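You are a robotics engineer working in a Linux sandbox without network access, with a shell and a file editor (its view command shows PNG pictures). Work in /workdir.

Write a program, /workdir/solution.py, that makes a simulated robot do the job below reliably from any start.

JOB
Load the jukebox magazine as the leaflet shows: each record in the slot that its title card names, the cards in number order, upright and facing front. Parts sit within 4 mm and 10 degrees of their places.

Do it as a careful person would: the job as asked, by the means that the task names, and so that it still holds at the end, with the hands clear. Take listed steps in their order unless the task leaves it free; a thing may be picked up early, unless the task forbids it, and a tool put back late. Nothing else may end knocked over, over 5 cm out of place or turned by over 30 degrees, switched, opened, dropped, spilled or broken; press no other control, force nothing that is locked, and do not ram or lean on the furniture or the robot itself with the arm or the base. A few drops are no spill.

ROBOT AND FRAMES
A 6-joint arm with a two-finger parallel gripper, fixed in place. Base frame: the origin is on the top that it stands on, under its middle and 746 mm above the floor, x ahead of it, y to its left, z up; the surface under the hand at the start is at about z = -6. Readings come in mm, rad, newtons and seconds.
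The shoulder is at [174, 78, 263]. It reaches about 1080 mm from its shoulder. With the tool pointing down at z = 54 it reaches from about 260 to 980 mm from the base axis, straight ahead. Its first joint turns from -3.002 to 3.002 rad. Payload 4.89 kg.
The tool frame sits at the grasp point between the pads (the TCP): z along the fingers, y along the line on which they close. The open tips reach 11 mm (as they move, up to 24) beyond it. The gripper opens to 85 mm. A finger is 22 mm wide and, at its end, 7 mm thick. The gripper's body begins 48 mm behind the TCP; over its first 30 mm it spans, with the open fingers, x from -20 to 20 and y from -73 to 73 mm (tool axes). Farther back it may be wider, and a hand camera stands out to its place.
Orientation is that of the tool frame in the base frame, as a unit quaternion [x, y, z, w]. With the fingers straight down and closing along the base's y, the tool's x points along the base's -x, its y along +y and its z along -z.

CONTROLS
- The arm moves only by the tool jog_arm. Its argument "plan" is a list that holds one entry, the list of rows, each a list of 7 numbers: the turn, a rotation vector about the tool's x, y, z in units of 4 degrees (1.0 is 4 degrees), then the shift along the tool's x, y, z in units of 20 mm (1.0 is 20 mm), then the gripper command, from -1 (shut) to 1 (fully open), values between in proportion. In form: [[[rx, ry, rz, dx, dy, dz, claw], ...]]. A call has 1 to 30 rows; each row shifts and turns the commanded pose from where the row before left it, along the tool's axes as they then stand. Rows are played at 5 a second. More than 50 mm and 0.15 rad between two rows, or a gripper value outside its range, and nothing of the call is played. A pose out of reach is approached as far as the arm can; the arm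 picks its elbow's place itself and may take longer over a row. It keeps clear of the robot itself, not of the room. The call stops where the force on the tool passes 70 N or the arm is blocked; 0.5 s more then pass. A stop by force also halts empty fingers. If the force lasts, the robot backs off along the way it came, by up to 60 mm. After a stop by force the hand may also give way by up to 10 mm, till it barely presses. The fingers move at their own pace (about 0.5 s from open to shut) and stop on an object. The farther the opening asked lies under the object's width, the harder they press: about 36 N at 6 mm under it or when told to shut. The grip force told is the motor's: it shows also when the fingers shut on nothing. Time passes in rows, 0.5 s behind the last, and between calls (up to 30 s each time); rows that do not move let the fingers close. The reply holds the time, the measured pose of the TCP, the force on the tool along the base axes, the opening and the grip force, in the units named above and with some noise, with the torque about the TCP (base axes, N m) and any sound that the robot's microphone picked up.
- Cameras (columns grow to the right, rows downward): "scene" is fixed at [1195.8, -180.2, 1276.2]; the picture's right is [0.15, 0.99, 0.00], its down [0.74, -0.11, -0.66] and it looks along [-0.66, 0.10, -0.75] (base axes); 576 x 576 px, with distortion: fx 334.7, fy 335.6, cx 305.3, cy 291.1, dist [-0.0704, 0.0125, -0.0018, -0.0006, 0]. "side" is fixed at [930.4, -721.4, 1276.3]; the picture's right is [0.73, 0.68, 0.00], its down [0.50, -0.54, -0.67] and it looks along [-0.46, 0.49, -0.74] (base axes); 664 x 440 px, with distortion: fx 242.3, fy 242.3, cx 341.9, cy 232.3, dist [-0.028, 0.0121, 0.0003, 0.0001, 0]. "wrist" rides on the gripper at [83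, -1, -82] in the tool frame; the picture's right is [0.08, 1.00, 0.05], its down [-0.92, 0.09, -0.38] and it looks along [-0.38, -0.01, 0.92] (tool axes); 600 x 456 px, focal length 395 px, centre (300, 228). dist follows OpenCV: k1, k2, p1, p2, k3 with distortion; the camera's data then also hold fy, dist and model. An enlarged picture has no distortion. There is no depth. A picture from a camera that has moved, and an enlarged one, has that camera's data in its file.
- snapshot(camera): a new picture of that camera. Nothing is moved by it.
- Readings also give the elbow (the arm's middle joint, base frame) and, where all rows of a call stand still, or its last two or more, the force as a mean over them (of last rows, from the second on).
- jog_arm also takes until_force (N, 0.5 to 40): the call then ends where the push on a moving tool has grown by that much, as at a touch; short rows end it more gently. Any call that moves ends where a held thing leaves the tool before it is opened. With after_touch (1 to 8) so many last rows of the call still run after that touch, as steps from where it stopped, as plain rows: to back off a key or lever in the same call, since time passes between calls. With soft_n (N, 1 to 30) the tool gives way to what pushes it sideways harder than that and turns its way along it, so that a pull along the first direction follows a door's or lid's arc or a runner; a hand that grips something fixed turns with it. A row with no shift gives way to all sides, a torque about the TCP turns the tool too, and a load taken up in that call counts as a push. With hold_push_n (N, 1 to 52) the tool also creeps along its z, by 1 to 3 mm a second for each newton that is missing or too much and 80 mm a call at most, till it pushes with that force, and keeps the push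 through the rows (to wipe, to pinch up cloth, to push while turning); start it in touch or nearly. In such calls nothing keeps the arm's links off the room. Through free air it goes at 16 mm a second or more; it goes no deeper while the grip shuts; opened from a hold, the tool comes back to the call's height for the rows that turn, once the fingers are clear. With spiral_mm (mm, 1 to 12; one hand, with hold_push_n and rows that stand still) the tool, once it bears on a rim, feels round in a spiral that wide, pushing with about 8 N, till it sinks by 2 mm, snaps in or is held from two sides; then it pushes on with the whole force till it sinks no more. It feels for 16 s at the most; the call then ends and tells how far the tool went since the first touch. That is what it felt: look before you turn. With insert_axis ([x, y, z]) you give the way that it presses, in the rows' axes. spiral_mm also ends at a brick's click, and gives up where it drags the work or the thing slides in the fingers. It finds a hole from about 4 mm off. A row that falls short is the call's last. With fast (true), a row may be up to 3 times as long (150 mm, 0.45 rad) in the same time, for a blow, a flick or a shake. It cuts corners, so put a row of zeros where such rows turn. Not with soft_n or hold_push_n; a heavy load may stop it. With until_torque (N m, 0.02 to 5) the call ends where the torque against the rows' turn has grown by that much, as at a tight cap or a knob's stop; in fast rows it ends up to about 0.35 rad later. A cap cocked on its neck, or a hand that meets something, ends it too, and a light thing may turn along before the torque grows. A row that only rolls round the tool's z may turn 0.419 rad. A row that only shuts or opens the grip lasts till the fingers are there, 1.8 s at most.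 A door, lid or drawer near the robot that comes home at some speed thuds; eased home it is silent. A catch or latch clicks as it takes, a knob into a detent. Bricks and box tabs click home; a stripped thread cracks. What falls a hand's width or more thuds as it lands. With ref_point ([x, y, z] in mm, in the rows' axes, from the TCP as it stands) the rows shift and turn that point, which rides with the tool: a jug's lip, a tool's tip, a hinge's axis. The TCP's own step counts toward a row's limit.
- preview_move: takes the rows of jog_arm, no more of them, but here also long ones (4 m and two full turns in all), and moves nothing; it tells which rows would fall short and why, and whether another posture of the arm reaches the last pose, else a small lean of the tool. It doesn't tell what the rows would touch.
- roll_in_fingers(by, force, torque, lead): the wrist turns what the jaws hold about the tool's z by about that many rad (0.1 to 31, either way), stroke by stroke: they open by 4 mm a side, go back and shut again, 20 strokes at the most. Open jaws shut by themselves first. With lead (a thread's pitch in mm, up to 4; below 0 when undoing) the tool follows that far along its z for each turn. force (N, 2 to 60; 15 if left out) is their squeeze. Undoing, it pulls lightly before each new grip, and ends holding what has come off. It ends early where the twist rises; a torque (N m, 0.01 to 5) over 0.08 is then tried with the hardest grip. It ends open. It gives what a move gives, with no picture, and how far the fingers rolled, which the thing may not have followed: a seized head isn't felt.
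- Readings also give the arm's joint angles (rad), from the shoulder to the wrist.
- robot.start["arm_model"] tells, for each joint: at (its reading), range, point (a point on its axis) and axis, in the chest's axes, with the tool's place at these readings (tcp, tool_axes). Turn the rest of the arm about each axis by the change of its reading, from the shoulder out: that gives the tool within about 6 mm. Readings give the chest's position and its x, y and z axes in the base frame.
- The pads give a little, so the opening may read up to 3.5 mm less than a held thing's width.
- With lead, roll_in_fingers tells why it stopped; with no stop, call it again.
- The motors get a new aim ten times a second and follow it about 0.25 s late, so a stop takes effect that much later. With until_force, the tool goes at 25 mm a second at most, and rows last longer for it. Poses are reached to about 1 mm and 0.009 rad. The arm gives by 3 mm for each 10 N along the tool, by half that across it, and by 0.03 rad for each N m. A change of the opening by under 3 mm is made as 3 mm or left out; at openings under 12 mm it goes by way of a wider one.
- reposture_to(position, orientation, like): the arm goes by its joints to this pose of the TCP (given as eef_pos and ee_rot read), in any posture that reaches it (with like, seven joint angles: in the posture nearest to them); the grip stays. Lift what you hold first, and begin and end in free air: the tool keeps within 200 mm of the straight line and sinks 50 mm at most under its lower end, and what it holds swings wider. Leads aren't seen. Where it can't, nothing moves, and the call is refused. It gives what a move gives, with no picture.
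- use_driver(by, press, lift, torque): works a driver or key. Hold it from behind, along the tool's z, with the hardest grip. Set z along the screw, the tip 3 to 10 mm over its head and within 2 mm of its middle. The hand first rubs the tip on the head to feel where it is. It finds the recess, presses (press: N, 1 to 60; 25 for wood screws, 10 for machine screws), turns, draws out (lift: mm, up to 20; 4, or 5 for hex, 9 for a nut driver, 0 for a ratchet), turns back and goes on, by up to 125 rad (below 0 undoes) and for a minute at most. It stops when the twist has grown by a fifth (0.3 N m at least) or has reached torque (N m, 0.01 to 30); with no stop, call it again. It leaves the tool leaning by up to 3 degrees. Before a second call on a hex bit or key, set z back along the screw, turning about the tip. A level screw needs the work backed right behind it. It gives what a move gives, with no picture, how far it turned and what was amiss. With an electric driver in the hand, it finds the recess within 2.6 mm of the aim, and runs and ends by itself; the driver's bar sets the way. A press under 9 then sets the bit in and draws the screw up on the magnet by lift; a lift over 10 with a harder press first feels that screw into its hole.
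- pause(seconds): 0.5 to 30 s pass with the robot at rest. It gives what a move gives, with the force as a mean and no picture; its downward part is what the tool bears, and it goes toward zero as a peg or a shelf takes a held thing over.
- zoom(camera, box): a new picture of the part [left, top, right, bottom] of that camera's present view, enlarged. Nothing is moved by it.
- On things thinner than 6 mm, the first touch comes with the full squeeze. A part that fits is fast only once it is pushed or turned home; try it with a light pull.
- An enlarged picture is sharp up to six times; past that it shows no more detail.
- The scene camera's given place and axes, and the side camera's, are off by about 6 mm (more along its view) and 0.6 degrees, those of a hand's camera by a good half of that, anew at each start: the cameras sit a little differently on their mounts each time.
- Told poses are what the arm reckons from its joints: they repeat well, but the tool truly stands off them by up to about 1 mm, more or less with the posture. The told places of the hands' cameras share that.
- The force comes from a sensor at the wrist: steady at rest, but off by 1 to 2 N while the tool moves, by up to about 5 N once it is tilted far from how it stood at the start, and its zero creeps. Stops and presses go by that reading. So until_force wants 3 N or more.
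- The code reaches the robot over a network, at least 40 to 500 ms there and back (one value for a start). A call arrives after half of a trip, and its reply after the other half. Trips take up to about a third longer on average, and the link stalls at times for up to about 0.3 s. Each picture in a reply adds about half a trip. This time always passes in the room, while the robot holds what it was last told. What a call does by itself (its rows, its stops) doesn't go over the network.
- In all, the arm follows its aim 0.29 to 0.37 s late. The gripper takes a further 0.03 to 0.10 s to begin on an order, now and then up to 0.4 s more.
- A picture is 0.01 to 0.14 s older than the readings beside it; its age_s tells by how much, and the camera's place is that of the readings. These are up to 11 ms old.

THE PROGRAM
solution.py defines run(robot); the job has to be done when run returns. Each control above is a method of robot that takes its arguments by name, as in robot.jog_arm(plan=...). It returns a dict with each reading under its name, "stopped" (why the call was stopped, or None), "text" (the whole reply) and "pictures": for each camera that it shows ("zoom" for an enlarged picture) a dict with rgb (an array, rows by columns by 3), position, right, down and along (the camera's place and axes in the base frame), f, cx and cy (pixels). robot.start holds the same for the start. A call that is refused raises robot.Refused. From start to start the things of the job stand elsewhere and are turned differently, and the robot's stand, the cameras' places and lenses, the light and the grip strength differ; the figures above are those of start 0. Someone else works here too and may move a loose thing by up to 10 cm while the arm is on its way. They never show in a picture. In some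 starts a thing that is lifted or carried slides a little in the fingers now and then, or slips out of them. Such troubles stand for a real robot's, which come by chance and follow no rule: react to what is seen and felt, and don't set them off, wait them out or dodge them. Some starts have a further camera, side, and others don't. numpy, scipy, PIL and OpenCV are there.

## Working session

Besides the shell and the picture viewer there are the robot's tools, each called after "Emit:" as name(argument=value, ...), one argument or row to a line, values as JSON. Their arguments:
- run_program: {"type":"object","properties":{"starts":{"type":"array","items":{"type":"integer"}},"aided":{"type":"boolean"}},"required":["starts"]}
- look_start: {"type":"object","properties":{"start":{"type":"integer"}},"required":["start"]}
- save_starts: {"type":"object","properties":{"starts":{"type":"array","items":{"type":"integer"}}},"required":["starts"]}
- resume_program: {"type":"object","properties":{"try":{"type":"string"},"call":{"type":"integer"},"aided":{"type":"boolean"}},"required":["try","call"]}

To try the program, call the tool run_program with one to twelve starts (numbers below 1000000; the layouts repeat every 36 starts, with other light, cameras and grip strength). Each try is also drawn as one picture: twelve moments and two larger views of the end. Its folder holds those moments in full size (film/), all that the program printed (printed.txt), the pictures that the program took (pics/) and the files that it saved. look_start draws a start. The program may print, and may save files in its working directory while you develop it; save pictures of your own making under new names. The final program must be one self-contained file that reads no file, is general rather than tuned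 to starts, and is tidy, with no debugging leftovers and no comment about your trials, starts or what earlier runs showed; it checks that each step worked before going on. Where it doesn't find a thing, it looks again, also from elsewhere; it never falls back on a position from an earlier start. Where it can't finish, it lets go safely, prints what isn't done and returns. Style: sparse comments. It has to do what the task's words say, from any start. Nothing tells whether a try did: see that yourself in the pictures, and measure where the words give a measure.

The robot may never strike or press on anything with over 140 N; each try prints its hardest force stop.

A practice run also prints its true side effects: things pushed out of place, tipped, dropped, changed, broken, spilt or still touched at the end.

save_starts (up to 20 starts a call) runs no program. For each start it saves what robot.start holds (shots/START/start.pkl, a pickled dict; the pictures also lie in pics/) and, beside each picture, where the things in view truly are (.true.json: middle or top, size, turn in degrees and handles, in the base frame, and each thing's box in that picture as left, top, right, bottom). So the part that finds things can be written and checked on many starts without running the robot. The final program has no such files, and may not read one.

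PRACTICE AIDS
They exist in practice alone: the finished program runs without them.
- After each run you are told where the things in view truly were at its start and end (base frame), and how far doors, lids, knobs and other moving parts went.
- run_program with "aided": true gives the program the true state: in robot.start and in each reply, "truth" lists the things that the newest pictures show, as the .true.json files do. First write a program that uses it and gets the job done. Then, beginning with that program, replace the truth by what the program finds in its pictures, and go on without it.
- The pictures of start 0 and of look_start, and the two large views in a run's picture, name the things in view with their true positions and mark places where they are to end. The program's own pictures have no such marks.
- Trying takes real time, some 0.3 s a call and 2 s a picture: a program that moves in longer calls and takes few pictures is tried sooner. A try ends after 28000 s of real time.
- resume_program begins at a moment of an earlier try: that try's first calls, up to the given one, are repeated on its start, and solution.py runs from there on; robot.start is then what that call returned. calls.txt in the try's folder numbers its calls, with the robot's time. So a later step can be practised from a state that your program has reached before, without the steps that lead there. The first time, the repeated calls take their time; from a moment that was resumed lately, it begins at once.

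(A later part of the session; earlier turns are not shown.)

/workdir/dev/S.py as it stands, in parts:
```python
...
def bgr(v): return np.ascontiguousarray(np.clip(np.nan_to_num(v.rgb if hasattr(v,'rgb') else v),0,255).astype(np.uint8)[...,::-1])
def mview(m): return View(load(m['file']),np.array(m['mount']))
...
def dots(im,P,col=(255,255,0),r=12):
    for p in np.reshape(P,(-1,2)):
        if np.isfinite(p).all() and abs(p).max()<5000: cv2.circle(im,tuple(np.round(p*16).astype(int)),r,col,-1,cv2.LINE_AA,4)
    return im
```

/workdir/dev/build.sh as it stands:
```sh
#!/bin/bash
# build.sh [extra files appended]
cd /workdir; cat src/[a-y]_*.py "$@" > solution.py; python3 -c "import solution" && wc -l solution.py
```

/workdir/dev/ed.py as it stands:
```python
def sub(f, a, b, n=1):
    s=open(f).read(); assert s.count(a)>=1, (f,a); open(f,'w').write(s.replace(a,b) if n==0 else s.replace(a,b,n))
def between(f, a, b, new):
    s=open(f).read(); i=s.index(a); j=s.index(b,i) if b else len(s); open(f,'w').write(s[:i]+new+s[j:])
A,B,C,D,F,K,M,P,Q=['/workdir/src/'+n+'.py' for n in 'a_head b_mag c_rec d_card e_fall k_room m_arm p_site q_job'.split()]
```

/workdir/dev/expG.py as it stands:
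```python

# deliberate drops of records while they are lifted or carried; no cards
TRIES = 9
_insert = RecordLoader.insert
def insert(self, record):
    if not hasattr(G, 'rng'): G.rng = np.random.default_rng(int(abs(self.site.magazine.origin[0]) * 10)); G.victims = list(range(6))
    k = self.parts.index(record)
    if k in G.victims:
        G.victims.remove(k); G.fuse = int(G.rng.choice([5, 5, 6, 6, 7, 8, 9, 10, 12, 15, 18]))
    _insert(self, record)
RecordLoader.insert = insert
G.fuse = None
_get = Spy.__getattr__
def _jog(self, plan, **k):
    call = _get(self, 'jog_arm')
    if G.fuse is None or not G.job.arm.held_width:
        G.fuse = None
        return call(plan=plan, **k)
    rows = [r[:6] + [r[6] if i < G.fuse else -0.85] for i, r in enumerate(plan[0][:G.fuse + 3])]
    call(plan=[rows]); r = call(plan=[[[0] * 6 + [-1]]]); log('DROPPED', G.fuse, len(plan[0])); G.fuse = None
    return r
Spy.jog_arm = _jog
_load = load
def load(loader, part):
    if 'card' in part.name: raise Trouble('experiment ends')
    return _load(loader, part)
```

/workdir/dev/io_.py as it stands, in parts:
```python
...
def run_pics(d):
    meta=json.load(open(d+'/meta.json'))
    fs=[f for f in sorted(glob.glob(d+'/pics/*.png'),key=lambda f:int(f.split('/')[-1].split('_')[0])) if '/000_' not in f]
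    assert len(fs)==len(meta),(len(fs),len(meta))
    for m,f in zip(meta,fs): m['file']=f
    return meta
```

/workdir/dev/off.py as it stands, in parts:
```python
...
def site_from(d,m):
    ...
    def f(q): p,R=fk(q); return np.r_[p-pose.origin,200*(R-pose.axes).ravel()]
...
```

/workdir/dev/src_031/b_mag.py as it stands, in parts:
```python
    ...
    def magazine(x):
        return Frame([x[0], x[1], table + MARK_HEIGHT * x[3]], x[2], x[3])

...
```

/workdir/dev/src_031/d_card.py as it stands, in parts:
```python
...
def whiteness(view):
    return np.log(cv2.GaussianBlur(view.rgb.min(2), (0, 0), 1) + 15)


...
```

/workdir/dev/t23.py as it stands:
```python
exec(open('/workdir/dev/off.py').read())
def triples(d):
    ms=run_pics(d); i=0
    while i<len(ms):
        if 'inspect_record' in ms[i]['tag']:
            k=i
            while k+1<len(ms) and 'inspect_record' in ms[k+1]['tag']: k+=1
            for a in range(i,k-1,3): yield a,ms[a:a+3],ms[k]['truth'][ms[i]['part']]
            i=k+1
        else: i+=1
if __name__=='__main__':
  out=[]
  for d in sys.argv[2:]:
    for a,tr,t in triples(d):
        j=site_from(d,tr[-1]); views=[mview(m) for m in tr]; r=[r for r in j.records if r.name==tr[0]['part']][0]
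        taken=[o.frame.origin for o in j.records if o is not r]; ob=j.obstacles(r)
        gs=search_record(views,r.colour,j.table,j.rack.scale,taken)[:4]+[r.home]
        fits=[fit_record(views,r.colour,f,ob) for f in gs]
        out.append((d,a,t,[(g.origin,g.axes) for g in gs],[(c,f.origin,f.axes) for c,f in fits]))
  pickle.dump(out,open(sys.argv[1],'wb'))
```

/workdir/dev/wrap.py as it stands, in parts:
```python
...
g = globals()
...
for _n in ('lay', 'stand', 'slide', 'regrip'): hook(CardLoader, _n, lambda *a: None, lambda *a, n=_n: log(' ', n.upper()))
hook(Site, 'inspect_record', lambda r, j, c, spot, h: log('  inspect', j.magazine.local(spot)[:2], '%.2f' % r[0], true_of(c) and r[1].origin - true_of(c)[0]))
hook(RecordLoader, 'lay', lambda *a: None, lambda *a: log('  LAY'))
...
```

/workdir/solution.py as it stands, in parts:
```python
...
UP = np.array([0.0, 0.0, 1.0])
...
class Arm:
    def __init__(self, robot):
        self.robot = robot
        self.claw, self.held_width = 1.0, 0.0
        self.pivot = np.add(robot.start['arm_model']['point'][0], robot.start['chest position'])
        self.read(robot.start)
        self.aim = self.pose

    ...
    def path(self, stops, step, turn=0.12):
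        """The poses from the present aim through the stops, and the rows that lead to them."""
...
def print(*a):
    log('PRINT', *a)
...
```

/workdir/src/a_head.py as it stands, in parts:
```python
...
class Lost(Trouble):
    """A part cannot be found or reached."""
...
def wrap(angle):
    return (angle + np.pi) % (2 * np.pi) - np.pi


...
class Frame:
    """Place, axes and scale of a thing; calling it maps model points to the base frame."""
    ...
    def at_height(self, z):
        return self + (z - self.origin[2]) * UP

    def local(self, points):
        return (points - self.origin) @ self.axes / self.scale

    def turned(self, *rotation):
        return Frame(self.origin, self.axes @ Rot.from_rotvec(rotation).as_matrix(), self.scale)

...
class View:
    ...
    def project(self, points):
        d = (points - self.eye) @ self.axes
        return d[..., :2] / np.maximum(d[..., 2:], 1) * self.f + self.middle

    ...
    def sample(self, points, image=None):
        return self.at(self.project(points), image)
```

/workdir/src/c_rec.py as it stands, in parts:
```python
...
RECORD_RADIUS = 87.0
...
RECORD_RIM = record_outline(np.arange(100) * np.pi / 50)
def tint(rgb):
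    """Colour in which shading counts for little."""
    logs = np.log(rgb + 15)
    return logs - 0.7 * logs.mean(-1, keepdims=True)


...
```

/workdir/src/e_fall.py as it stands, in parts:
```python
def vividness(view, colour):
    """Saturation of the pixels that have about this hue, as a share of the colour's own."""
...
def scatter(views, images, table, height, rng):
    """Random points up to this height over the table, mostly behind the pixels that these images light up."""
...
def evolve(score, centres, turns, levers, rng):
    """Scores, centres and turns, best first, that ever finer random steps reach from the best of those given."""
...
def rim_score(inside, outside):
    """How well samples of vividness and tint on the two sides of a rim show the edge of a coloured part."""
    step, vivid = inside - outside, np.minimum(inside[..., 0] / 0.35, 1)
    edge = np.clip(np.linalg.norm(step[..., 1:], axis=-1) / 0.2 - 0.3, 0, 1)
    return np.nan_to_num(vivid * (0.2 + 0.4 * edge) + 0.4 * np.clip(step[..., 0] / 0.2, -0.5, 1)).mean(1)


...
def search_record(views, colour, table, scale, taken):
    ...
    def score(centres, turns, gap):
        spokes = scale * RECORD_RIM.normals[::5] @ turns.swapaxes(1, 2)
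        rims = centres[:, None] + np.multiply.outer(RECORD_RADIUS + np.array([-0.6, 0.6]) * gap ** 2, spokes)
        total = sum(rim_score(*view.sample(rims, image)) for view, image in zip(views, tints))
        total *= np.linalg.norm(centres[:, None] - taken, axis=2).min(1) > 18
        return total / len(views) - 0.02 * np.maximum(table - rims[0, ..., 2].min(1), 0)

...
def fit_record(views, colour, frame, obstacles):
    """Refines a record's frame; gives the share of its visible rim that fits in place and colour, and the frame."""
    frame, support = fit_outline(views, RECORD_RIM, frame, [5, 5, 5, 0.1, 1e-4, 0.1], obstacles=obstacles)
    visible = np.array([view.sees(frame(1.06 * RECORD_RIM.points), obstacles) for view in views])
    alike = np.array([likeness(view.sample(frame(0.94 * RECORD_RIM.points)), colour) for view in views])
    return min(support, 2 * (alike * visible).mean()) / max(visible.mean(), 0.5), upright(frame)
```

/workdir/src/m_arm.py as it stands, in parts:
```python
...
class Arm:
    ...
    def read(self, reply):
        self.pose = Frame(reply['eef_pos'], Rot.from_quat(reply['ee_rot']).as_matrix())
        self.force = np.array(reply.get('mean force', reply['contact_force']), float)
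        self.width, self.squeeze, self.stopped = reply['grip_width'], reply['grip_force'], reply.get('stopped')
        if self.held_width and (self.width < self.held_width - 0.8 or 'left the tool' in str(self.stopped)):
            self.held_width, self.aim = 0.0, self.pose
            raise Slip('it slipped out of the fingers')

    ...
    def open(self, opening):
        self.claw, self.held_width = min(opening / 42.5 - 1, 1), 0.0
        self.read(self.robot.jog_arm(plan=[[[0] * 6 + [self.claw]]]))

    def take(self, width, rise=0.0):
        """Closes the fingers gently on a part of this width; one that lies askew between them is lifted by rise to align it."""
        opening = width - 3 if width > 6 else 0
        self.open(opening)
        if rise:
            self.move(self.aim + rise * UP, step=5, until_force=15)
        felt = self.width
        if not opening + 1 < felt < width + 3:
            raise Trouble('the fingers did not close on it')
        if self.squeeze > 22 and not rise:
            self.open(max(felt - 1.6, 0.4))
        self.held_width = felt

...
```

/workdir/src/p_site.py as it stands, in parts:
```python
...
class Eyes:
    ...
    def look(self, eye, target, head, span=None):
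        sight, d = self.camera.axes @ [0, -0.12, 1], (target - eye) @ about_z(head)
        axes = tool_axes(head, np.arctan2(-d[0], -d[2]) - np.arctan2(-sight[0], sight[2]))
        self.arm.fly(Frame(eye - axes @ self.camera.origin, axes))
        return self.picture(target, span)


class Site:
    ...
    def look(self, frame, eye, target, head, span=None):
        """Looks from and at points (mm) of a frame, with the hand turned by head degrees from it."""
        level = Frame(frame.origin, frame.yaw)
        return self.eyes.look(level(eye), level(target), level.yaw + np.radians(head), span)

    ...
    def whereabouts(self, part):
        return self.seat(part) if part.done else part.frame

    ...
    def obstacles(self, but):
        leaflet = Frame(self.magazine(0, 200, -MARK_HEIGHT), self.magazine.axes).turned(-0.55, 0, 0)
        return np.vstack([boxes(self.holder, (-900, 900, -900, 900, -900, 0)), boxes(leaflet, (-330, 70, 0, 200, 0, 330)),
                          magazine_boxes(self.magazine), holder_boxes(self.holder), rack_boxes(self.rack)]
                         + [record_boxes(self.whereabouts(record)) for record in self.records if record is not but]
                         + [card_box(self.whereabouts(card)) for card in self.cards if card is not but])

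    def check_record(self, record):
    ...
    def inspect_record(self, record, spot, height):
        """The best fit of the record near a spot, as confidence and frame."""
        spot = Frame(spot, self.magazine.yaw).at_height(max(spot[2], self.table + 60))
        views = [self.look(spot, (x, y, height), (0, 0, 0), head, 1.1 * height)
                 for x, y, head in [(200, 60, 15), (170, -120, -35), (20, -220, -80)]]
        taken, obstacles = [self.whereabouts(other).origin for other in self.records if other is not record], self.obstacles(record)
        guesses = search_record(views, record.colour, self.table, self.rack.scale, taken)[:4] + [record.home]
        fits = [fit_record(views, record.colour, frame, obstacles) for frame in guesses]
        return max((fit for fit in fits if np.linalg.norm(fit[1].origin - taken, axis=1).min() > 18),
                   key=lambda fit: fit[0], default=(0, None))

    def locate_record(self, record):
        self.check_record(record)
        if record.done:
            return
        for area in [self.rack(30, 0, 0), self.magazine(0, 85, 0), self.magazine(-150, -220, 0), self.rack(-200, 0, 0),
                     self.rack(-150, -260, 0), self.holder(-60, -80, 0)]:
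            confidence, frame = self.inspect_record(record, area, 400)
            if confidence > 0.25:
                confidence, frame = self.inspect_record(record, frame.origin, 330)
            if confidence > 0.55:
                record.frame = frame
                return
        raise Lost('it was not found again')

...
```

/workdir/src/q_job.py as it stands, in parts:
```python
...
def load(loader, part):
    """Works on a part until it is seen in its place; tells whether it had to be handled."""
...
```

```bash
cd /workdir && awk '$1>200 && $1<300' runs/039_start21/log.txt | cut -c1-420; awk '$0 ~ /./' runs/039_start21/calls.txt | sed -n '135,200p' | cut -c1-120 | grep -v preview
```

```text
 201.8   inspect [102.8  71.8] 0.83 [ 0.8 -0.6  0.4]
 201.8 LOCATED red record printed  H [-154.2   49.2   64.4] up [  0.  -10.    0.1] err [ 0.8 -0.6  0.4] at [102.8  71.5   4.8] home[363.5  -8.3 -36.6] tilt 0 yaw -38
 207.1   chose (157, 216) [30.   0.7 52.6] 35 [ 1.4  0.7 15. ]
 217.3 PRINT red record: the arm did not get there (stopped in row 11: the force on the tool changed by as much as was asked; the commanded pose now lies on the row's line, as far along as the tool got)
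 228.7   refit load 7 [-0.1  0.1] 0.01
 228.7 CHECK red record False sup 0.13 [222.6 -14.8 -38.6] [-46.4  95.6 -96.9] true [210.8 -14.3 -36.2] tilt 0 yaw -38
 239.6   inspect [-224.9   -9.4] 0.20 [ 236.5 -298.8   40.8]
 253.1   inspect [-0. 85.] 0.88 [ 0.8 -0.3  1.2]
 266.4   inspect [103.3  71.7] 0.87 [ 0.8 -0.6  0.7]
 266.4 LOCATED red record printed  H [-154.3   49.2   64.7] up [ 0.  10.   0.1] err [ 0.8 -0.6  0.7] at [102.8  71.5   4.8] home[363.5  -8.3 -36.6] tilt 0 yaw -38
 271.6   chose (124, 208) [80.1  0.6 53.1] 29 [ 2.1  0.7 22. ]
 287.7 PRINT red record: the arm did not get there (stopped in row 10: the force on the tool passed its limit at 70 N (the readings are from after the stop); the commanded pose is now the measured one)
 293.0 PRINT red record: the arm did not get there (out of reach)
148 210.2 s jog_arm
149 213.3 s jog_arm
150 214.4 s pause
151 214.5 s zoom
152 217.3 s jog_arm
153 218.4 s jog_arm
154 220.4 s jog_arm
155 222.3 s jog_arm
156 223.7 s jog_arm
157 227.6 s jog_arm
158 228.7 s pause
159 228.8 s zoom
160 231.6 s jog_arm
161 232.7 s pause
162 232.8 s zoom
163 235.1 s jog_arm
164 236.2 s pause
165 236.3 s zoom
166 238.5 s jog_arm
167 239.6 s pause
168 239.7 s zoom
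169 245.0 s jog_arm
170 246.1 s pause
171 246.2 s zoom
172 248.6 s jog_arm
173 249.7 s pause
174 249.8 s zoom
175 252.0 s jog_arm
176 253.1 s pause
177 253.2 s zoom
178 258.5 s jog_arm
179 259.6 s pause
180 259.6 s zoom
181 262.0 s jog_arm
182 263.1 s pause
183 263.2 s zoom
184 265.4 s jog_arm
185 266.4 s pause
186 266.5 s zoom
187 271.6 s jog_arm
189 273.8 s jog_arm
190 278.0 s jog_arm
191 279.1 s pause
192 279.2 s zoom
193 282.0 s jog_arm
194 284.1 s jog_arm
195 285.2 s jog_arm
196 287.7 s jog_arm
197 289.3 s jog_arm
198 291.3 s jog_arm
199 293.0 s jog_arm
200 294.1 s jog_arm
```

View /workdir/runs/039_start21/film.png

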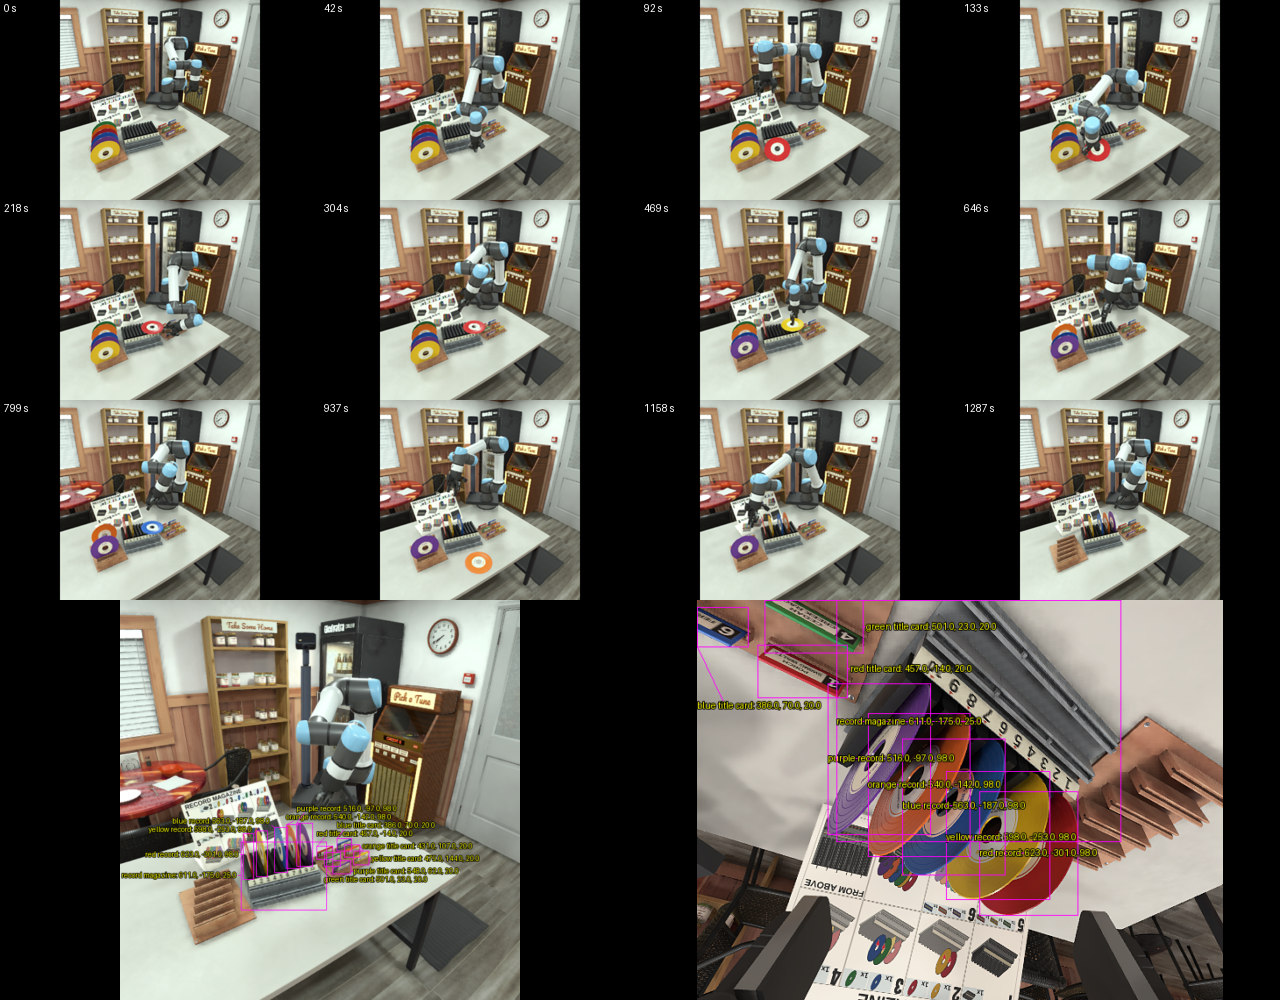

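```bash
cd /workdir && cat > dev/expI.py <<'E'

def run(robot):
    arm = Arm(robot); arm.claw = -1
    np.set_printoptions(suppress=True, precision=2, linewidth=200)
    print(robot.start['grip_width'], robot.start['contact_force'])
    for k in range(12):
        poses, rows = arm.path([arm.aim + 5 * UP], 5.1)
        r = robot.jog_arm(plan=[rows], until_force=15); arm.aim = poses[-1]
        print(k, r['eef_pos'], r['contact_force'], r['ft_torque'], r['grip_width'], r['joint angles'], r['stopped'])
        if k in (0, 7) or r['stopped'] or np.linalg.norm(r['contact_force']) > 30:
            robot.snapshot(camera='wrist'); robot.zoom(camera='scene', box=[230, 200, 430, 400])
        if r['stopped'] or np.linalg.norm(r['contact_force']) > 30: break
E
sed -i "s/robot.start\['arm_model'\]\['point'\]\[0\], robot.start\['chest position'\]/XX/" /dev/null; dev/build.sh dev/expI.py && sed -i "s/np.add(robot.start\['arm_model'\]\['point'\]\[0\], robot.start\['chest position'\])/np.array([60,0,263.])/" solution.py
```

```text
1599 solution.pysed: couldn't edit /dev/null: not a regular file
```

Emit:
resume_program(
  try="039_start21",
  call=195,
)

```text
start 21: the program ran to its end; ended at 297 s after 16 calls; force stops 0; side effects: jm record0 is still touched; picture: runs/040_start21/film.png
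truly, at the start (base frame, mm): red record middle [768.0, -393.0, 98.0], turned 130.0 degrees; red title card middle [456.0, -15.0, 20.0], turned 130.0 degrees; yellow record middle [885.0, -336.0, 98.0], turned 130.0 degrees; yellow title card middle [475.0, 144.0, 20.0], turned 130.0 degrees; green record middle [688.0, -431.0, 98.0], turned 130.0 degrees; green title card middle [501.0, 23.0, 20.0], turned 130.0 degrees; blue record middle [807.0, -374.0, 98.0], turned 130.0 degrees; blue title card middle [386.0, 70.0, 20.0], turned 130.0 degrees; orange record middle [728.0, -412.0, 98.0], turned 130.0 degrees; orange title card middle [431.0, 107.0, 20.0], turned 130.0 degrees; purple record middle [846.0, -355.0, 98.0], turned 130.0 degrees; purple title card middle [545.0, 60.0, 20.0], turned 130.0 degrees
truly, at the end (base frame, mm): red record middle [530.0, -92.0, 92.0], turned 78.0 degrees; red title card middle [456.0, -15.0, 20.0], turned 130.0 degrees; yellow record middle [885.0, -336.0, 98.0], turned 130.0 degrees; yellow title card middle [475.0, 144.0, 20.0], turned 130.0 degrees; green record middle [688.0, -431.0, 98.0], turned 130.0 degrees; green title card middle [501.0, 23.0, 20.0], turned 130.0 degrees; blue record middle [807.0, -374.0, 98.0], turned 130.0 degrees; blue title card middle [386.0, 70.0, 20.0], turned 130.0 degrees; orange record middle [725.0, -414.0, 98.0], turned 130.0 degrees; orange title card middle [431.0, 107.0, 20.0], turned 130.0 degrees; purple record middle [846.0, -355.0, 98.0], turned 130.0 degrees; purple title card middle [548.0, 62.0, 20.0], turned 130.0 degrees; record magazine middle [610.0, -174.0, 25.0], turned 118.0 degrees; magazine leaflet middle [410.0, -426.0, 122.0], turned 138.0 degrees
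14.8 [-0.3, -0.8, 7.5]
0 [486.0, -14.6, 75.6] [-0.5, -1.1, 7.3] [-0.56, -0.31, 0.0] 14.0 [0.07, 0.838, 0.0, 2.468, 3.869, 2.398, -0.7] None
1 [486.1, -14.6, 80.5] [-0.2, -1.5, 7.2] [-0.53, -0.36, -0.02] 13.3 [0.068, 0.82, 0.0, 2.473, 3.857, 2.396, -0.698] None
2 [486.2, -14.7, 85.1] [-0.6, -1.8, 6.7] [-0.51, -0.41, -0.01] 12.5 [0.068, 0.801, 0.0, 2.477, 3.843, 2.396, -0.698] None
3 [486.7, -15.2, 90.1] [-0.2, -1.9, 7.0] [-0.49, -0.41, -0.06] 11.7 [0.068, 0.784, 0.0, 2.48, 3.829, 2.396, -0.698] None
4 [486.5, -15.5, 95.2] [-0.5, -1.7, 7.0] [-0.47, -0.36, -0.07] 10.9 [0.066, 0.764, 0.0, 2.485, 3.817, 2.395, -0.7] None
5 [486.4, -16.1, 100.0] [0.9, -2.5, 6.7] [-0.49, -0.41, 0.01] 10.4 [0.065, 0.747, 0.0, 2.491, 3.81, 2.391, -0.705] None
6 [486.8, -16.0, 105.3] [0.6, -2.9, 6.2] [-0.48, -0.49, 0.01] 9.6 [0.063, 0.728, 0.0, 2.494, 3.793, 2.391, -0.705] None
7 [486.1, -16.0, 110.0] [0.0, -1.0, 6.8] [-0.47, -0.37, 0.05] 9.1 [0.063, 0.709, 0.0, 2.499, 3.78, 2.391, -0.709] None
8 [486.6, -16.1, 115.2] [0.2, -2.1, 6.4] [-0.5, -0.37, 0.01] 8.3 [0.063, 0.686, 0.0, 2.501, 3.758, 2.391, -0.705] None
9 [486.6, -16.2, 120.3] [0.2, -2.0, 6.5] [-0.48, -0.41, 0.04] 7.5 [0.063, 0.667, 0.0, 2.505, 3.74, 2.391, -0.707] None
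10 [486.6, -16.3, 125.7] [0.5, -1.6, 6.8] [-0.47, -0.37, 0.07] 7.3 [0.063, 0.648, 0.0, 2.506, 3.726, 2.391, -0.709] None
11 [486.8, -16.5, 130.1] [0.5, -1.7, 6.7] [-0.5, -0.36, 0.02] 6.5 [0.061, 0.628, 0.0, 2.51, 3.709, 2.389, -0.709] None
```

```bash
cd /workdir && cat > solution.py <<'E'
def run(robot):
    print(robot.start['text'])
    robot.snapshot(camera='wrist'); robot.zoom(camera='scene', box=[230, 150, 480, 400])
E
```

```text
(no output)
```

Emit:
resume_program(
  try="039_start21",
  call=196,
)

```text
start 21: the program ran to its end; ended at 288 s after 2 calls; force stops 1, the hardest at 70 N; side effects: jm record0 is still touched; picture: runs/041_start21/film.png
truly, at the start (base frame, mm): red record middle [768.0, -393.0, 98.0], turned 130.0 degrees; red title card middle [456.0, -15.0, 20.0], turned 130.0 degrees; yellow record middle [885.0, -336.0, 98.0], turned 130.0 degrees; yellow title card middle [475.0, 144.0, 20.0], turned 130.0 degrees; green record middle [688.0, -431.0, 98.0], turned 130.0 degrees; green title card middle [501.0, 23.0, 20.0], turned 130.0 degrees; blue record middle [807.0, -374.0, 98.0], turned 130.0 degrees; blue title card middle [386.0, 70.0, 20.0], turned 130.0 degrees; orange record middle [728.0, -412.0, 98.0], turned 130.0 degrees; orange title card middle [431.0, 107.0, 20.0], turned 130.0 degrees; purple record middle [846.0, -355.0, 98.0], turned 130.0 degrees; purple title card middle [545.0, 60.0, 20.0], turned 130.0 degrees
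truly, at the end (base frame, mm): red record middle [531.0, -93.0, 82.0], turned 79.0 degrees; red title card middle [456.0, -15.0, 20.0], turned 130.0 degrees; yellow record middle [885.0, -336.0, 98.0], turned 130.0 degrees; yellow title card middle [475.0, 144.0, 20.0], turned 130.0 degrees; green record middle [688.0, -431.0, 98.0], turned 130.0 degrees; green title card middle [501.0, 23.0, 20.0], turned 130.0 degrees; blue record middle [807.0, -374.0, 98.0], turned 130.0 degrees; blue title card middle [386.0, 70.0, 20.0], turned 130.0 degrees; orange record middle [725.0, -414.0, 98.0], turned 130.0 degrees; orange title card middle [431.0, 107.0, 20.0], turned 130.0 degrees; purple record middle [846.0, -355.0, 98.0], turned 130.0 degrees; purple title card middle [548.0, 62.0, 20.0], turned 130.0 degrees; record magazine middle [611.0, -175.0, 25.0], turned 118.0 degrees; magazine leaflet middle [410.0, -426.0, 122.0], turned 138.0 degrees
clock: 287.7
eef_pos: [486.7, -14.3, 110.1]
ee_rot: [-0.222, 0.852, -0.456, 0.128]
contact_force: [-0.5, -0.3, 7.2]
ft_torque: [-0.39, -0.33, 0.07]
grip_width: 8.3
grip_force: 61.3
joint angles: [0.079, 0.731, 0.0, 2.489, 3.801, 2.421, -0.702]
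elbow: [342.1, 29.0, 579.2]
joints allow a turn about the tool's z of: [3.665, -2.269]
chest position: [0.0, 0.1, 262.9]
chest axes: [[1.0, 0.0, 0.0001], [0.0, 1.0, 0.0], [-0.0001, 0.0, 1.0]]
stops so far: 1, the hardest at 70 N
stopped in row 10: the force on the tool passed its limit at 70 N (the readings are from after the stop); the commanded pose is now the measured one
```

```bash
cd /workdir && export OMP_NUM_THREADS=1 && sed -i 's/self.move(self.aim + rise \* UP, step=5, until_force=15)/self.move(self.aim + rise * UP, step=2.5, until_force=15)/' src/m_arm.py && dev/build.sh && python3 dev/t23.py /tmp/d3.pkl runs/039_start3 && cat > dev/t26.py <<'E'
exec(open('/workdir/dev/off.py').read())
np.set_printoptions(precision=2)
D=pickle.load(open('/tmp/d3.pkl','rb')); rows=[]
for d,a,t,gs,fits in D:
    if 'orange' not in t['name']: continue
    tr=run_pics(d)[a:a+3]
    j=site_from(d,tr[-1]); views=[mview(m) for m in tr]; r=[r for r in j.records if r.name==tr[0]['part']][0]; ob=j.obstacles(r)
    print(a,[('%.2f'%c,round(np.linalg.norm(g[0]-t['centre'])),round(np.linalg.norm(o-t['centre']))) for g,(c,o,x) in zip(gs,fits)], r.home.local(np.array(t['centre'])),
      ['%.2f'%fit_record(views,r.colour,Frame(r.home(0,s*4.5,0),r.home.axes,r.home.scale).turned(-s*0.055,0,0),ob)[0] for s in (-1,1)])
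    c,o,x=max(fits,key=lambda f:f[0]); f=Frame(o,x,j.rack.scale)
    if len(rows)<2: rows.append(np.hstack([cv2.resize(dots(bgr(v),v.project(f(RECORD_RIM.points)),(255,255,0),20),(520,395)) for v in views]))
cv2.imwrite('/tmp/t25.png',np.vstack(rows))
E
python3 dev/t26.py; grep -n -A32 "def locate_record" dev/src_031/p_site.py | head -50; grep -n -A22 "def search_record" dev/src_031/*.py | cut -d- -f3- | head -30
```

```text
1587 solution.py
65 [('0.21', 103, 103), ('0.16', 85, 86), ('0.24', 94, 93), ('0.15', 85, 84), ('0.29', 6, 4)] [ 1.46 -5.18  0.61] ['0.94', '0.22']
68 [('0.14', 86, 86), ('0.13', 85, 85), ('0.18', 76, 75), ('0.18', 86, 87), ('0.37', 6, 4)] [ 1.46 -5.18  0.61] ['0.96', '0.25']
71 [('0.29', 219, 217), ('0.32', 228, 228), ('0.33', 218, 217), ('0.30', 209, 207), ('0.42', 6, 5)] [ 1.46 -5.18  0.61] ['0.33', '0.15']
74 [('0.18', 73, 72), ('0.20', 85, 86), ('0.18', 65, 68), ('0.20', 65, 67), ('0.40', 6, 4)] [ 1.46 -5.18  0.61] ['0.94', '0.27']
77 [('0.11', 73, 73), ('0.12', 71, 71), ('0.18', 84, 82), ('0.19', 83, 82), ('0.75', 6, 2)] [ 1.46 -5.18  0.61] ['0.74', '0.17']
80 [('0.19', 73, 74), ('0.15', 75, 76), ('0.14', 62, 63), ('0.15', 62, 62), ('0.28', 6, 5)] [ 1.46 -5.18  0.61] ['0.95', '0.23']
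83 [('0.27', 81, 85), ('0.20', 83, 85), ('0.21', 92, 94), ('0.26', 86, 85), ('0.28', 6, 5)] [ 1.46 -5.18  0.61] ['0.83', '0.35']
86 [('0.18', 87, 86), ('0.17', 71, 72), ('0.15', 84, 86), ('0.20', 77, 76), ('0.40', 6, 4)] [ 1.46 -5.18  0.61] ['0.92', '0.19']
89 [('0.95', 2, 2), ('0.94', 3, 2), ('0.19', 68, 66), ('0.22', 68, 66), ('0.95', 6, 2)] [ 1.46 -5.18  0.61] ['0.95', '0.18']
92 [('0.20', 73, 74), ('0.15', 79, 83), ('0.20', 86, 86), ('0.14', 75, 76), ('0.30', 6, 5)] [ 1.46 -5.18  0.61] ['0.94', '0.25']
95 [('0.18', 533, 532), ('0.21', 552, 552), ('0.18', 552, 552), ('0.20', 552, 552), ('0.05', 6, 7)] [ 1.46 -5.18  0.61] ['0.05', '0.06']
237:    def locate_record(self, record):
238-        self.clear_view()
239-        waiting = [other for other in self.records if not other.done]
240-        taken = np.array([other.frame.origin for other in self.records if other is not record])
241-        for shift in (0, -70, 40):
242-            views, found = self.see_rack(shift)
243-            frame, support = search_record(views, record.colour, record.home, taken)
244-            seen = support > 0.6 and np.linalg.norm(frame.origin - taken, axis=1).min() > 15
245-            if len(found) >= len(waiting):
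246-                for other, i in zip(waiting, match_hues(waiting, [hue(part.colour) for part in found])):
247-                    other.frame = found[i].frame
248-                if not seen or np.linalg.norm(frame.origin - record.frame.origin) < 5:
249-                    return
250-            if seen:
251-                record.frame = frame
252-                return
253-            view = self.see_magazine((130 + shift, -130, 340), (0, 40, 50), -50, 340)
254-            for number in set(range(1, 11)) - {other.number for other in self.records if other.done}:
255-                frame = self.record_in(view, record, number)
256-                if frame:
257-                    record.frame, record.done = frame, number == record.number
258-                    return
259-        raise Lost('it stands in neither the rack nor the magazine')
260-
261-    def card_seated(self, card):
262-        seat = self.seat(card)
263-        turn = Rot.from_matrix(seat.axes.T @ card.frame.axes).as_rotvec() + [0.03, 0, 0]
264-        return card.printed and np.linalg.norm(card.frame.origin - seat.origin) < 3.5 and np.linalg.norm(turn) < 0.13
265-
266-    def check_card(self, card):
267-        x = card.place.origin[0]
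268-        self.clear_view()
269-        view = self.see_magazine((x / 2 + 110, -190, 240), (x / 2, -25, -10), -55, 200)
dev/src_031/e_fall.py:60:def search_record(views, colour, home, taken):
    """Frame and support of a record of this colour that stands or leans near home, away from the places taken."""
    images = [np.dstack([vividness(view, colour), tint(cv2.GaussianBlur(view.rgb, (0, 0), 1))]) for view in views]
    rim = record_outline(np.linspace(-2.2, 2.2, 31)).points

    def placed(x):
        return home(x[:, :3]).reshape(-1, 3), home.axes @ Rot.from_euler('ZX', x[:, 3:]).as_matrix()

    def misfit(x):
        centres, turns = placed(x.T)
        rings = centres[:, None] + home.scale * np.multiply.outer([0.7, 0.96, 1.04], rim)[:, None] @ turns.swapaxes(1, 2)
        total = 0
        for view, image in zip(views, images):
            face, inside, outside = view.sample(rings, image)
            vivid, edge = np.minimum(inside[..., 0] / 0.4, 1), np.minimum(np.linalg.norm(inside - outside, axis=-1) / 0.3, 1)
            total += np.nan_to_num(vivid * (0.2 + 0.6 * edge) + 0.2 * np.minimum(face[..., 0] / 0.4, 1)).mean(1)
        return (np.linalg.norm(centres[:, None] - taken, axis=2).min(1) < 20) - total / len(views)

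    bounds = [(-170, 170), (-110, 110), (-35, 45), (-0.5, 0.5), (-0.7, 0.7)]
    best = differential_evolution(misfit, bounds, strategy='rand1bin', maxiter=250, popsize=60, recombination=0.9, seed=0,
                                  polish=False, updating='deferred', vectorized=True)
    (centre,), (axes,) = placed(best.x[None])
    return fit_outline(views, RECORD_TOP, Frame(centre, axes, home.scale), [5, 5, 5, 0.1, 1e-4, 0.1])
```

View /tmp/t25.png

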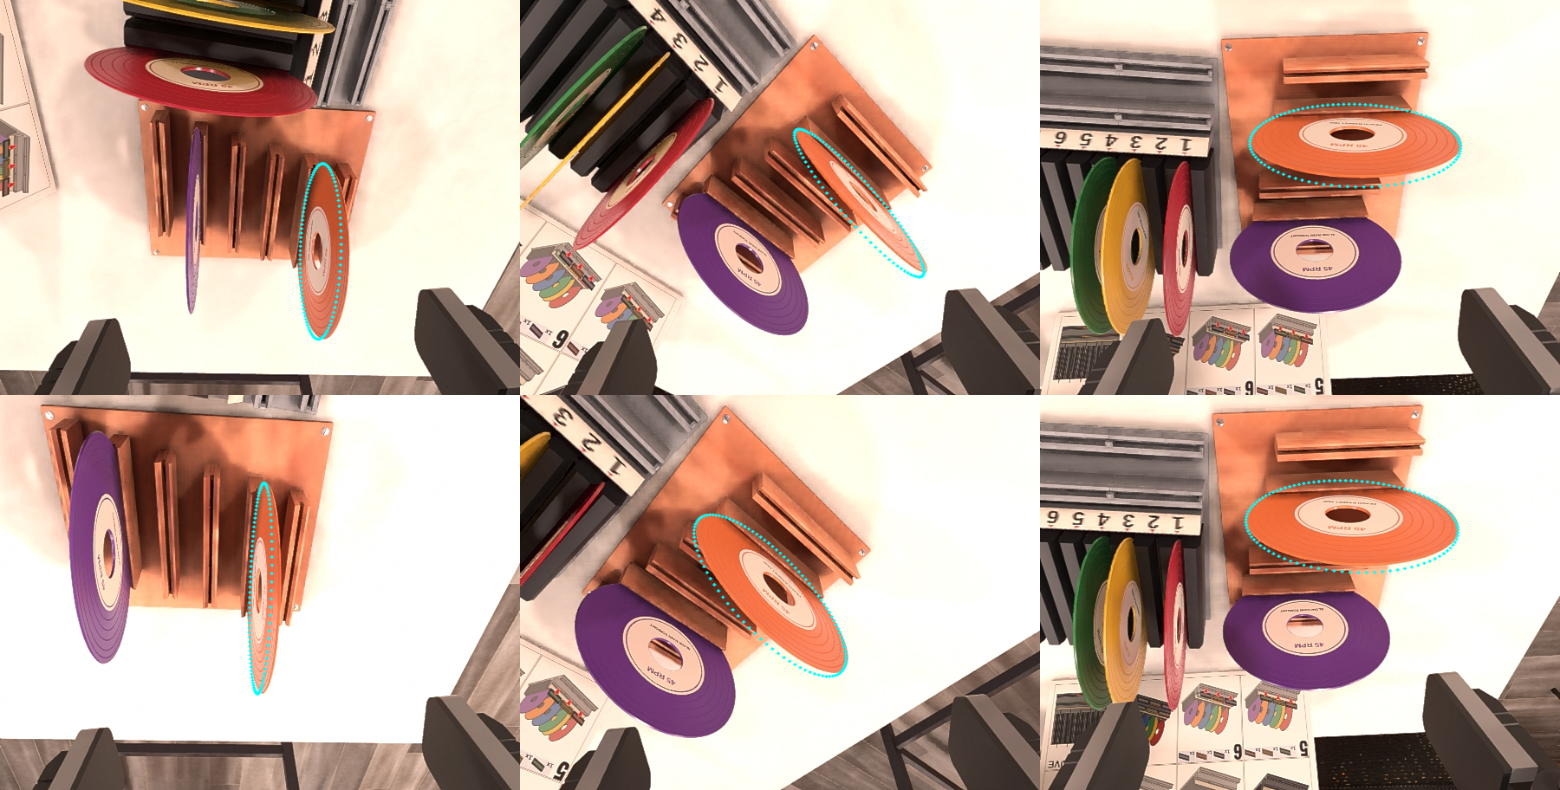

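```bash
cd /workdir && export OMP_NUM_THREADS=1 && cat > dev/t27.py <<'E'
exec(open('/workdir/dev/t23.py').read().split("if __name__")[0])
if len(sys.argv)>1: exec(open(sys.argv[1]).read())
n=0; bad=[]; k=0
for d in sorted(glob.glob('runs/03[2389]_*')):
    for a,tr,t in triples(d):
        j=site_from(d,tr[-1]); views=[mview(m) for m in tr]; k+=1
        for r in j.records:
            own=r.name==tr[0]['part']
            if not own and not (r.name[:3]=='ora' and k%4==0 or r.name[:3]=='yel' and k%16==1): continue
            c=np.array((t if own else tr[-1]['truth'][r.name])['centre'])
            if c[2]<-100 or sum(np.isfinite(v.sample(c[None])[0,0]) for v in views)<3: continue
            taken=[tr[-1]['truth'][o.name]['centre'] for o in j.records if o is not r]; ob=j.obstacles(r)
            gs=search_record(views,r.colour,j.table,j.rack.scale,taken)[:4]
            e=[np.linalg.norm(g.origin-c) for g in gs]; n+=1
            if min(e)>7: bad.append(f"{d[5:8]}_{d[14:]}:{a}{r.name[:3]}{'*'*own}({min(e):.0f})")
print(len(bad),'of',n,*bad)
E
cat > /tmp/v1.py <<'E'
def search_record(views, colour, table, scale, taken):
    overexposed, rng = np.minimum(2 * colour, 255), np.random.default_rng(0)
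    images = [np.maximum(vividness(view, colour), vividness(view, overexposed)) for view in views]
    tints = [np.dstack([image, tint(cv2.GaussianBlur(view.rgb, (0, 0), 1))]) for view, image in zip(views, images)]

    def score(centres, turns, gap):
        spokes, total = scale * RECORD_RIM.normals[::5] @ turns.swapaxes(1, 2), 0
        rims = centres[:, None] + np.multiply.outer(RECORD_RADIUS + np.array([-0.6, 0.6]) * gap ** 2, spokes)
        labels = centres[:, None] + np.multiply.outer([33, 60], spokes[:, ::2])
        for view, image in zip(views, tints):
            lighter = np.nan_to_num(np.clip(np.subtract(*view.sample(labels, whiteness(view))) / 0.4, -1, 1))
            total += rim_score(*view.sample(rims, image)) + 0.4 * lighter.mean(1)
        total *= np.linalg.norm(centres[:, None] - taken, axis=2).min(1) > 18
        return total / len(views) - 0.02 * np.maximum(table - rims[0, ..., 2].min(1), 0)

    points = scatter(views, images, table, 260, rng)
    turns = Rot.from_quat(rng.normal(size=(len(points), 4))).as_matrix()
    return [Frame(*pose, scale) for _, *pose in evolve(score, points + 68 * turns[:, :, 0], turns, 60, rng)]
E
(python3 dev/t27.py > /tmp/o0.txt 2>&1 &  python3 dev/t27.py /tmp/v1.py > /tmp/o1.txt 2>&1; wait); cat /tmp/o0.txt /tmp/o1.txt
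```

```text
20 of 210 032_0:46ora(19) 038_27:29ora(20) 038_3:21ora(38) 038_3:33ora(28) 038_3:47ora(44) 038_3:73ora(34) 038_3:99ora(79) 039_14:24yel*(176) 039_14:57ora*(39) 039_14:60ora*(38) 039_14:65ora(38) 039_3:45ora(91) 039_3:65ora*(86) 039_3:68ora*(66) 039_3:74ora*(66) 039_3:77ora*(71) 039_3:80ora*(62) 039_3:86ora*(58) 039_3:92ora*(68) 039_3:100yel(217)
8 of 210 038_27:12ora(53) 038_3:21ora(20) 038_3:67gre*(26) 039_14:57ora*(39) 039_14:60ora*(37) 039_14:65ora(38) 039_3:48yel(10) 039_3:100yel(227)
```

```bash
cd /workdir && export OMP_NUM_THREADS=1 && python3 - <<'E'
exec(open('dev/ed.py').read())
between(F,"        spokes = scale * RECORD_RIM","        total *= np.linalg.norm(centres[:, None] - taken",'''        spokes, total = scale * RECORD_RIM.normals[::5] @ turns.swapaxes(1, 2), 0
        rims = centres[:, None] + np.multiply.outer(RECORD_RADIUS + np.array([-0.6, 0.6]) * gap ** 2, spokes)
        labels = centres[:, None] + np.multiply.outer([33, 60], spokes[:, ::2])
        for view, image in zip(views, tints):
            lighter = np.nan_to_num(np.clip(np.subtract(*view.sample(labels, whiteness(view))) / 0.4, -1, 1))
            total += rim_score(*view.sample(rims, image)) + 0.4 * lighter.mean(1)
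''')
sub(P,'''self.rack.scale, taken)[:4] + [record.home]
''','''self.rack.scale, taken)[:4] + [record.frame]
        guesses += [record.home.turned(lean, 0, 0) + -80 * lean * record.home.axes[:, 1] for lean in (-0.05, 0, 0.05)]
''')
sub(P,'''                confidence, frame = self.inspect_record(record, frame.origin, 330)
''','''                record.frame = frame
                confidence, frame = self.inspect_record(record, frame.origin, 330)
''')
E
sed -n '/def inspect_record/,/def card_seated/p' src/p_site.py
```

```text
    def inspect_record(self, record, spot, height):
        """The best fit of the record near a spot, as confidence and frame."""
        spot = Frame(spot, self.magazine.yaw).at_height(max(spot[2], self.table + 60))
        views = [self.look(spot, (x, y, height), (0, 0, 0), head, 1.1 * height)
                 for x, y, head in [(200, 60, 15), (170, -120, -35), (20, -220, -80)]]
        taken, obstacles = [self.whereabouts(other).origin for other in self.records if other is not record], self.obstacles(record)
        guesses = search_record(views, record.colour, self.table, self.rack.scale, taken)[:4] + [record.frame]
        guesses += [record.home.turned(lean, 0, 0) + -80 * lean * record.home.axes[:, 1] for lean in (-0.05, 0, 0.05)]
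        fits = [fit_record(views, record.colour, frame, obstacles) for frame in guesses]
        return max((fit for fit in fits if np.linalg.norm(fit[1].origin - taken, axis=1).min() > 18),
                   key=lambda fit: fit[0], default=(0, None))

    def locate_record(self, record):
        self.check_record(record)
        if record.done:
            return
        for area in [self.rack(30, 0, 0), self.magazine(0, 85, 0), self.magazine(-150, -220, 0), self.rack(-200, 0, 0),
                     self.rack(-150, -260, 0), self.holder(-60, -80, 0)]:
            confidence, frame = self.inspect_record(record, area, 400)
            if confidence > 0.25:
                record.frame = frame
                confidence, frame = self.inspect_record(record, frame.origin, 330)
            if confidence > 0.55:
                record.frame = frame
                return
        raise Lost('it was not found again')

    def card_seated(self, card):
```

```bash
cd /workdir && export OMP_NUM_THREADS=1 && python3 - <<'E'
exec(open('dev/ed.py').read())
between(P,"    def inspect_record","    def card_seated",'''    def inspect_record(self, record, guess, height):
        """The best fit of the record in pictures of the place guessed, as confidence and frame."""
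        spot = Frame(guess.origin, self.magazine.yaw).at_height(max(guess.origin[2], self.table + 60))
        views = [self.look(spot, (x, y, height), (0, 0, 0), head, 1.1 * height)
                 for x, y, head in [(200, 60, 15), (170, -120, -35), (20, -220, -80)]]
        taken = [self.whereabouts(other).origin for other in self.records if other is not record]
        guesses = search_record(views, record.colour, self.table, guess.scale, taken)[:4] + [guess]
        guesses += [record.home.turned(lean, 0, 0) + -80 * lean * record.home.axes[:, 1] for lean in (-0.05, 0, 0.05)]
        fits = [fit_record(views, record.colour, frame, self.obstacles(record)) for frame in guesses]
        return max((fit for fit in fits if np.linalg.norm(fit[1].origin - taken, axis=1).min() > 18),
                   key=lambda fit: fit[0], default=(0, guess))

    def locate_record(self, record):
        self.check_record(record)
        if record.done:
            return
        for area in [self.rack(30, 0, 0), self.magazine(0, 85, 0), self.magazine(-150, -220, 0), self.rack(-200, 0, 0),
                     self.rack(-150, -260, 0), self.holder(-60, -80, 0)]:
            confidence, frame = self.inspect_record(record, Frame(area, self.rack.axes, self.rack.scale), 400)
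            if confidence > 0.25:
                confidence, frame = self.inspect_record(record, frame, 330)
            if confidence > 0.55:
                record.frame = frame
                return
        raise Lost('it was not found again')

''')
sub('dev/wrap.py',"j.magazine.local(spot)[:2]","j.magazine.local(spot.origin)[:2]")
E
dev/build.sh dev/wrap.py dev/expG.py
```

```text
1730 solution.py
```

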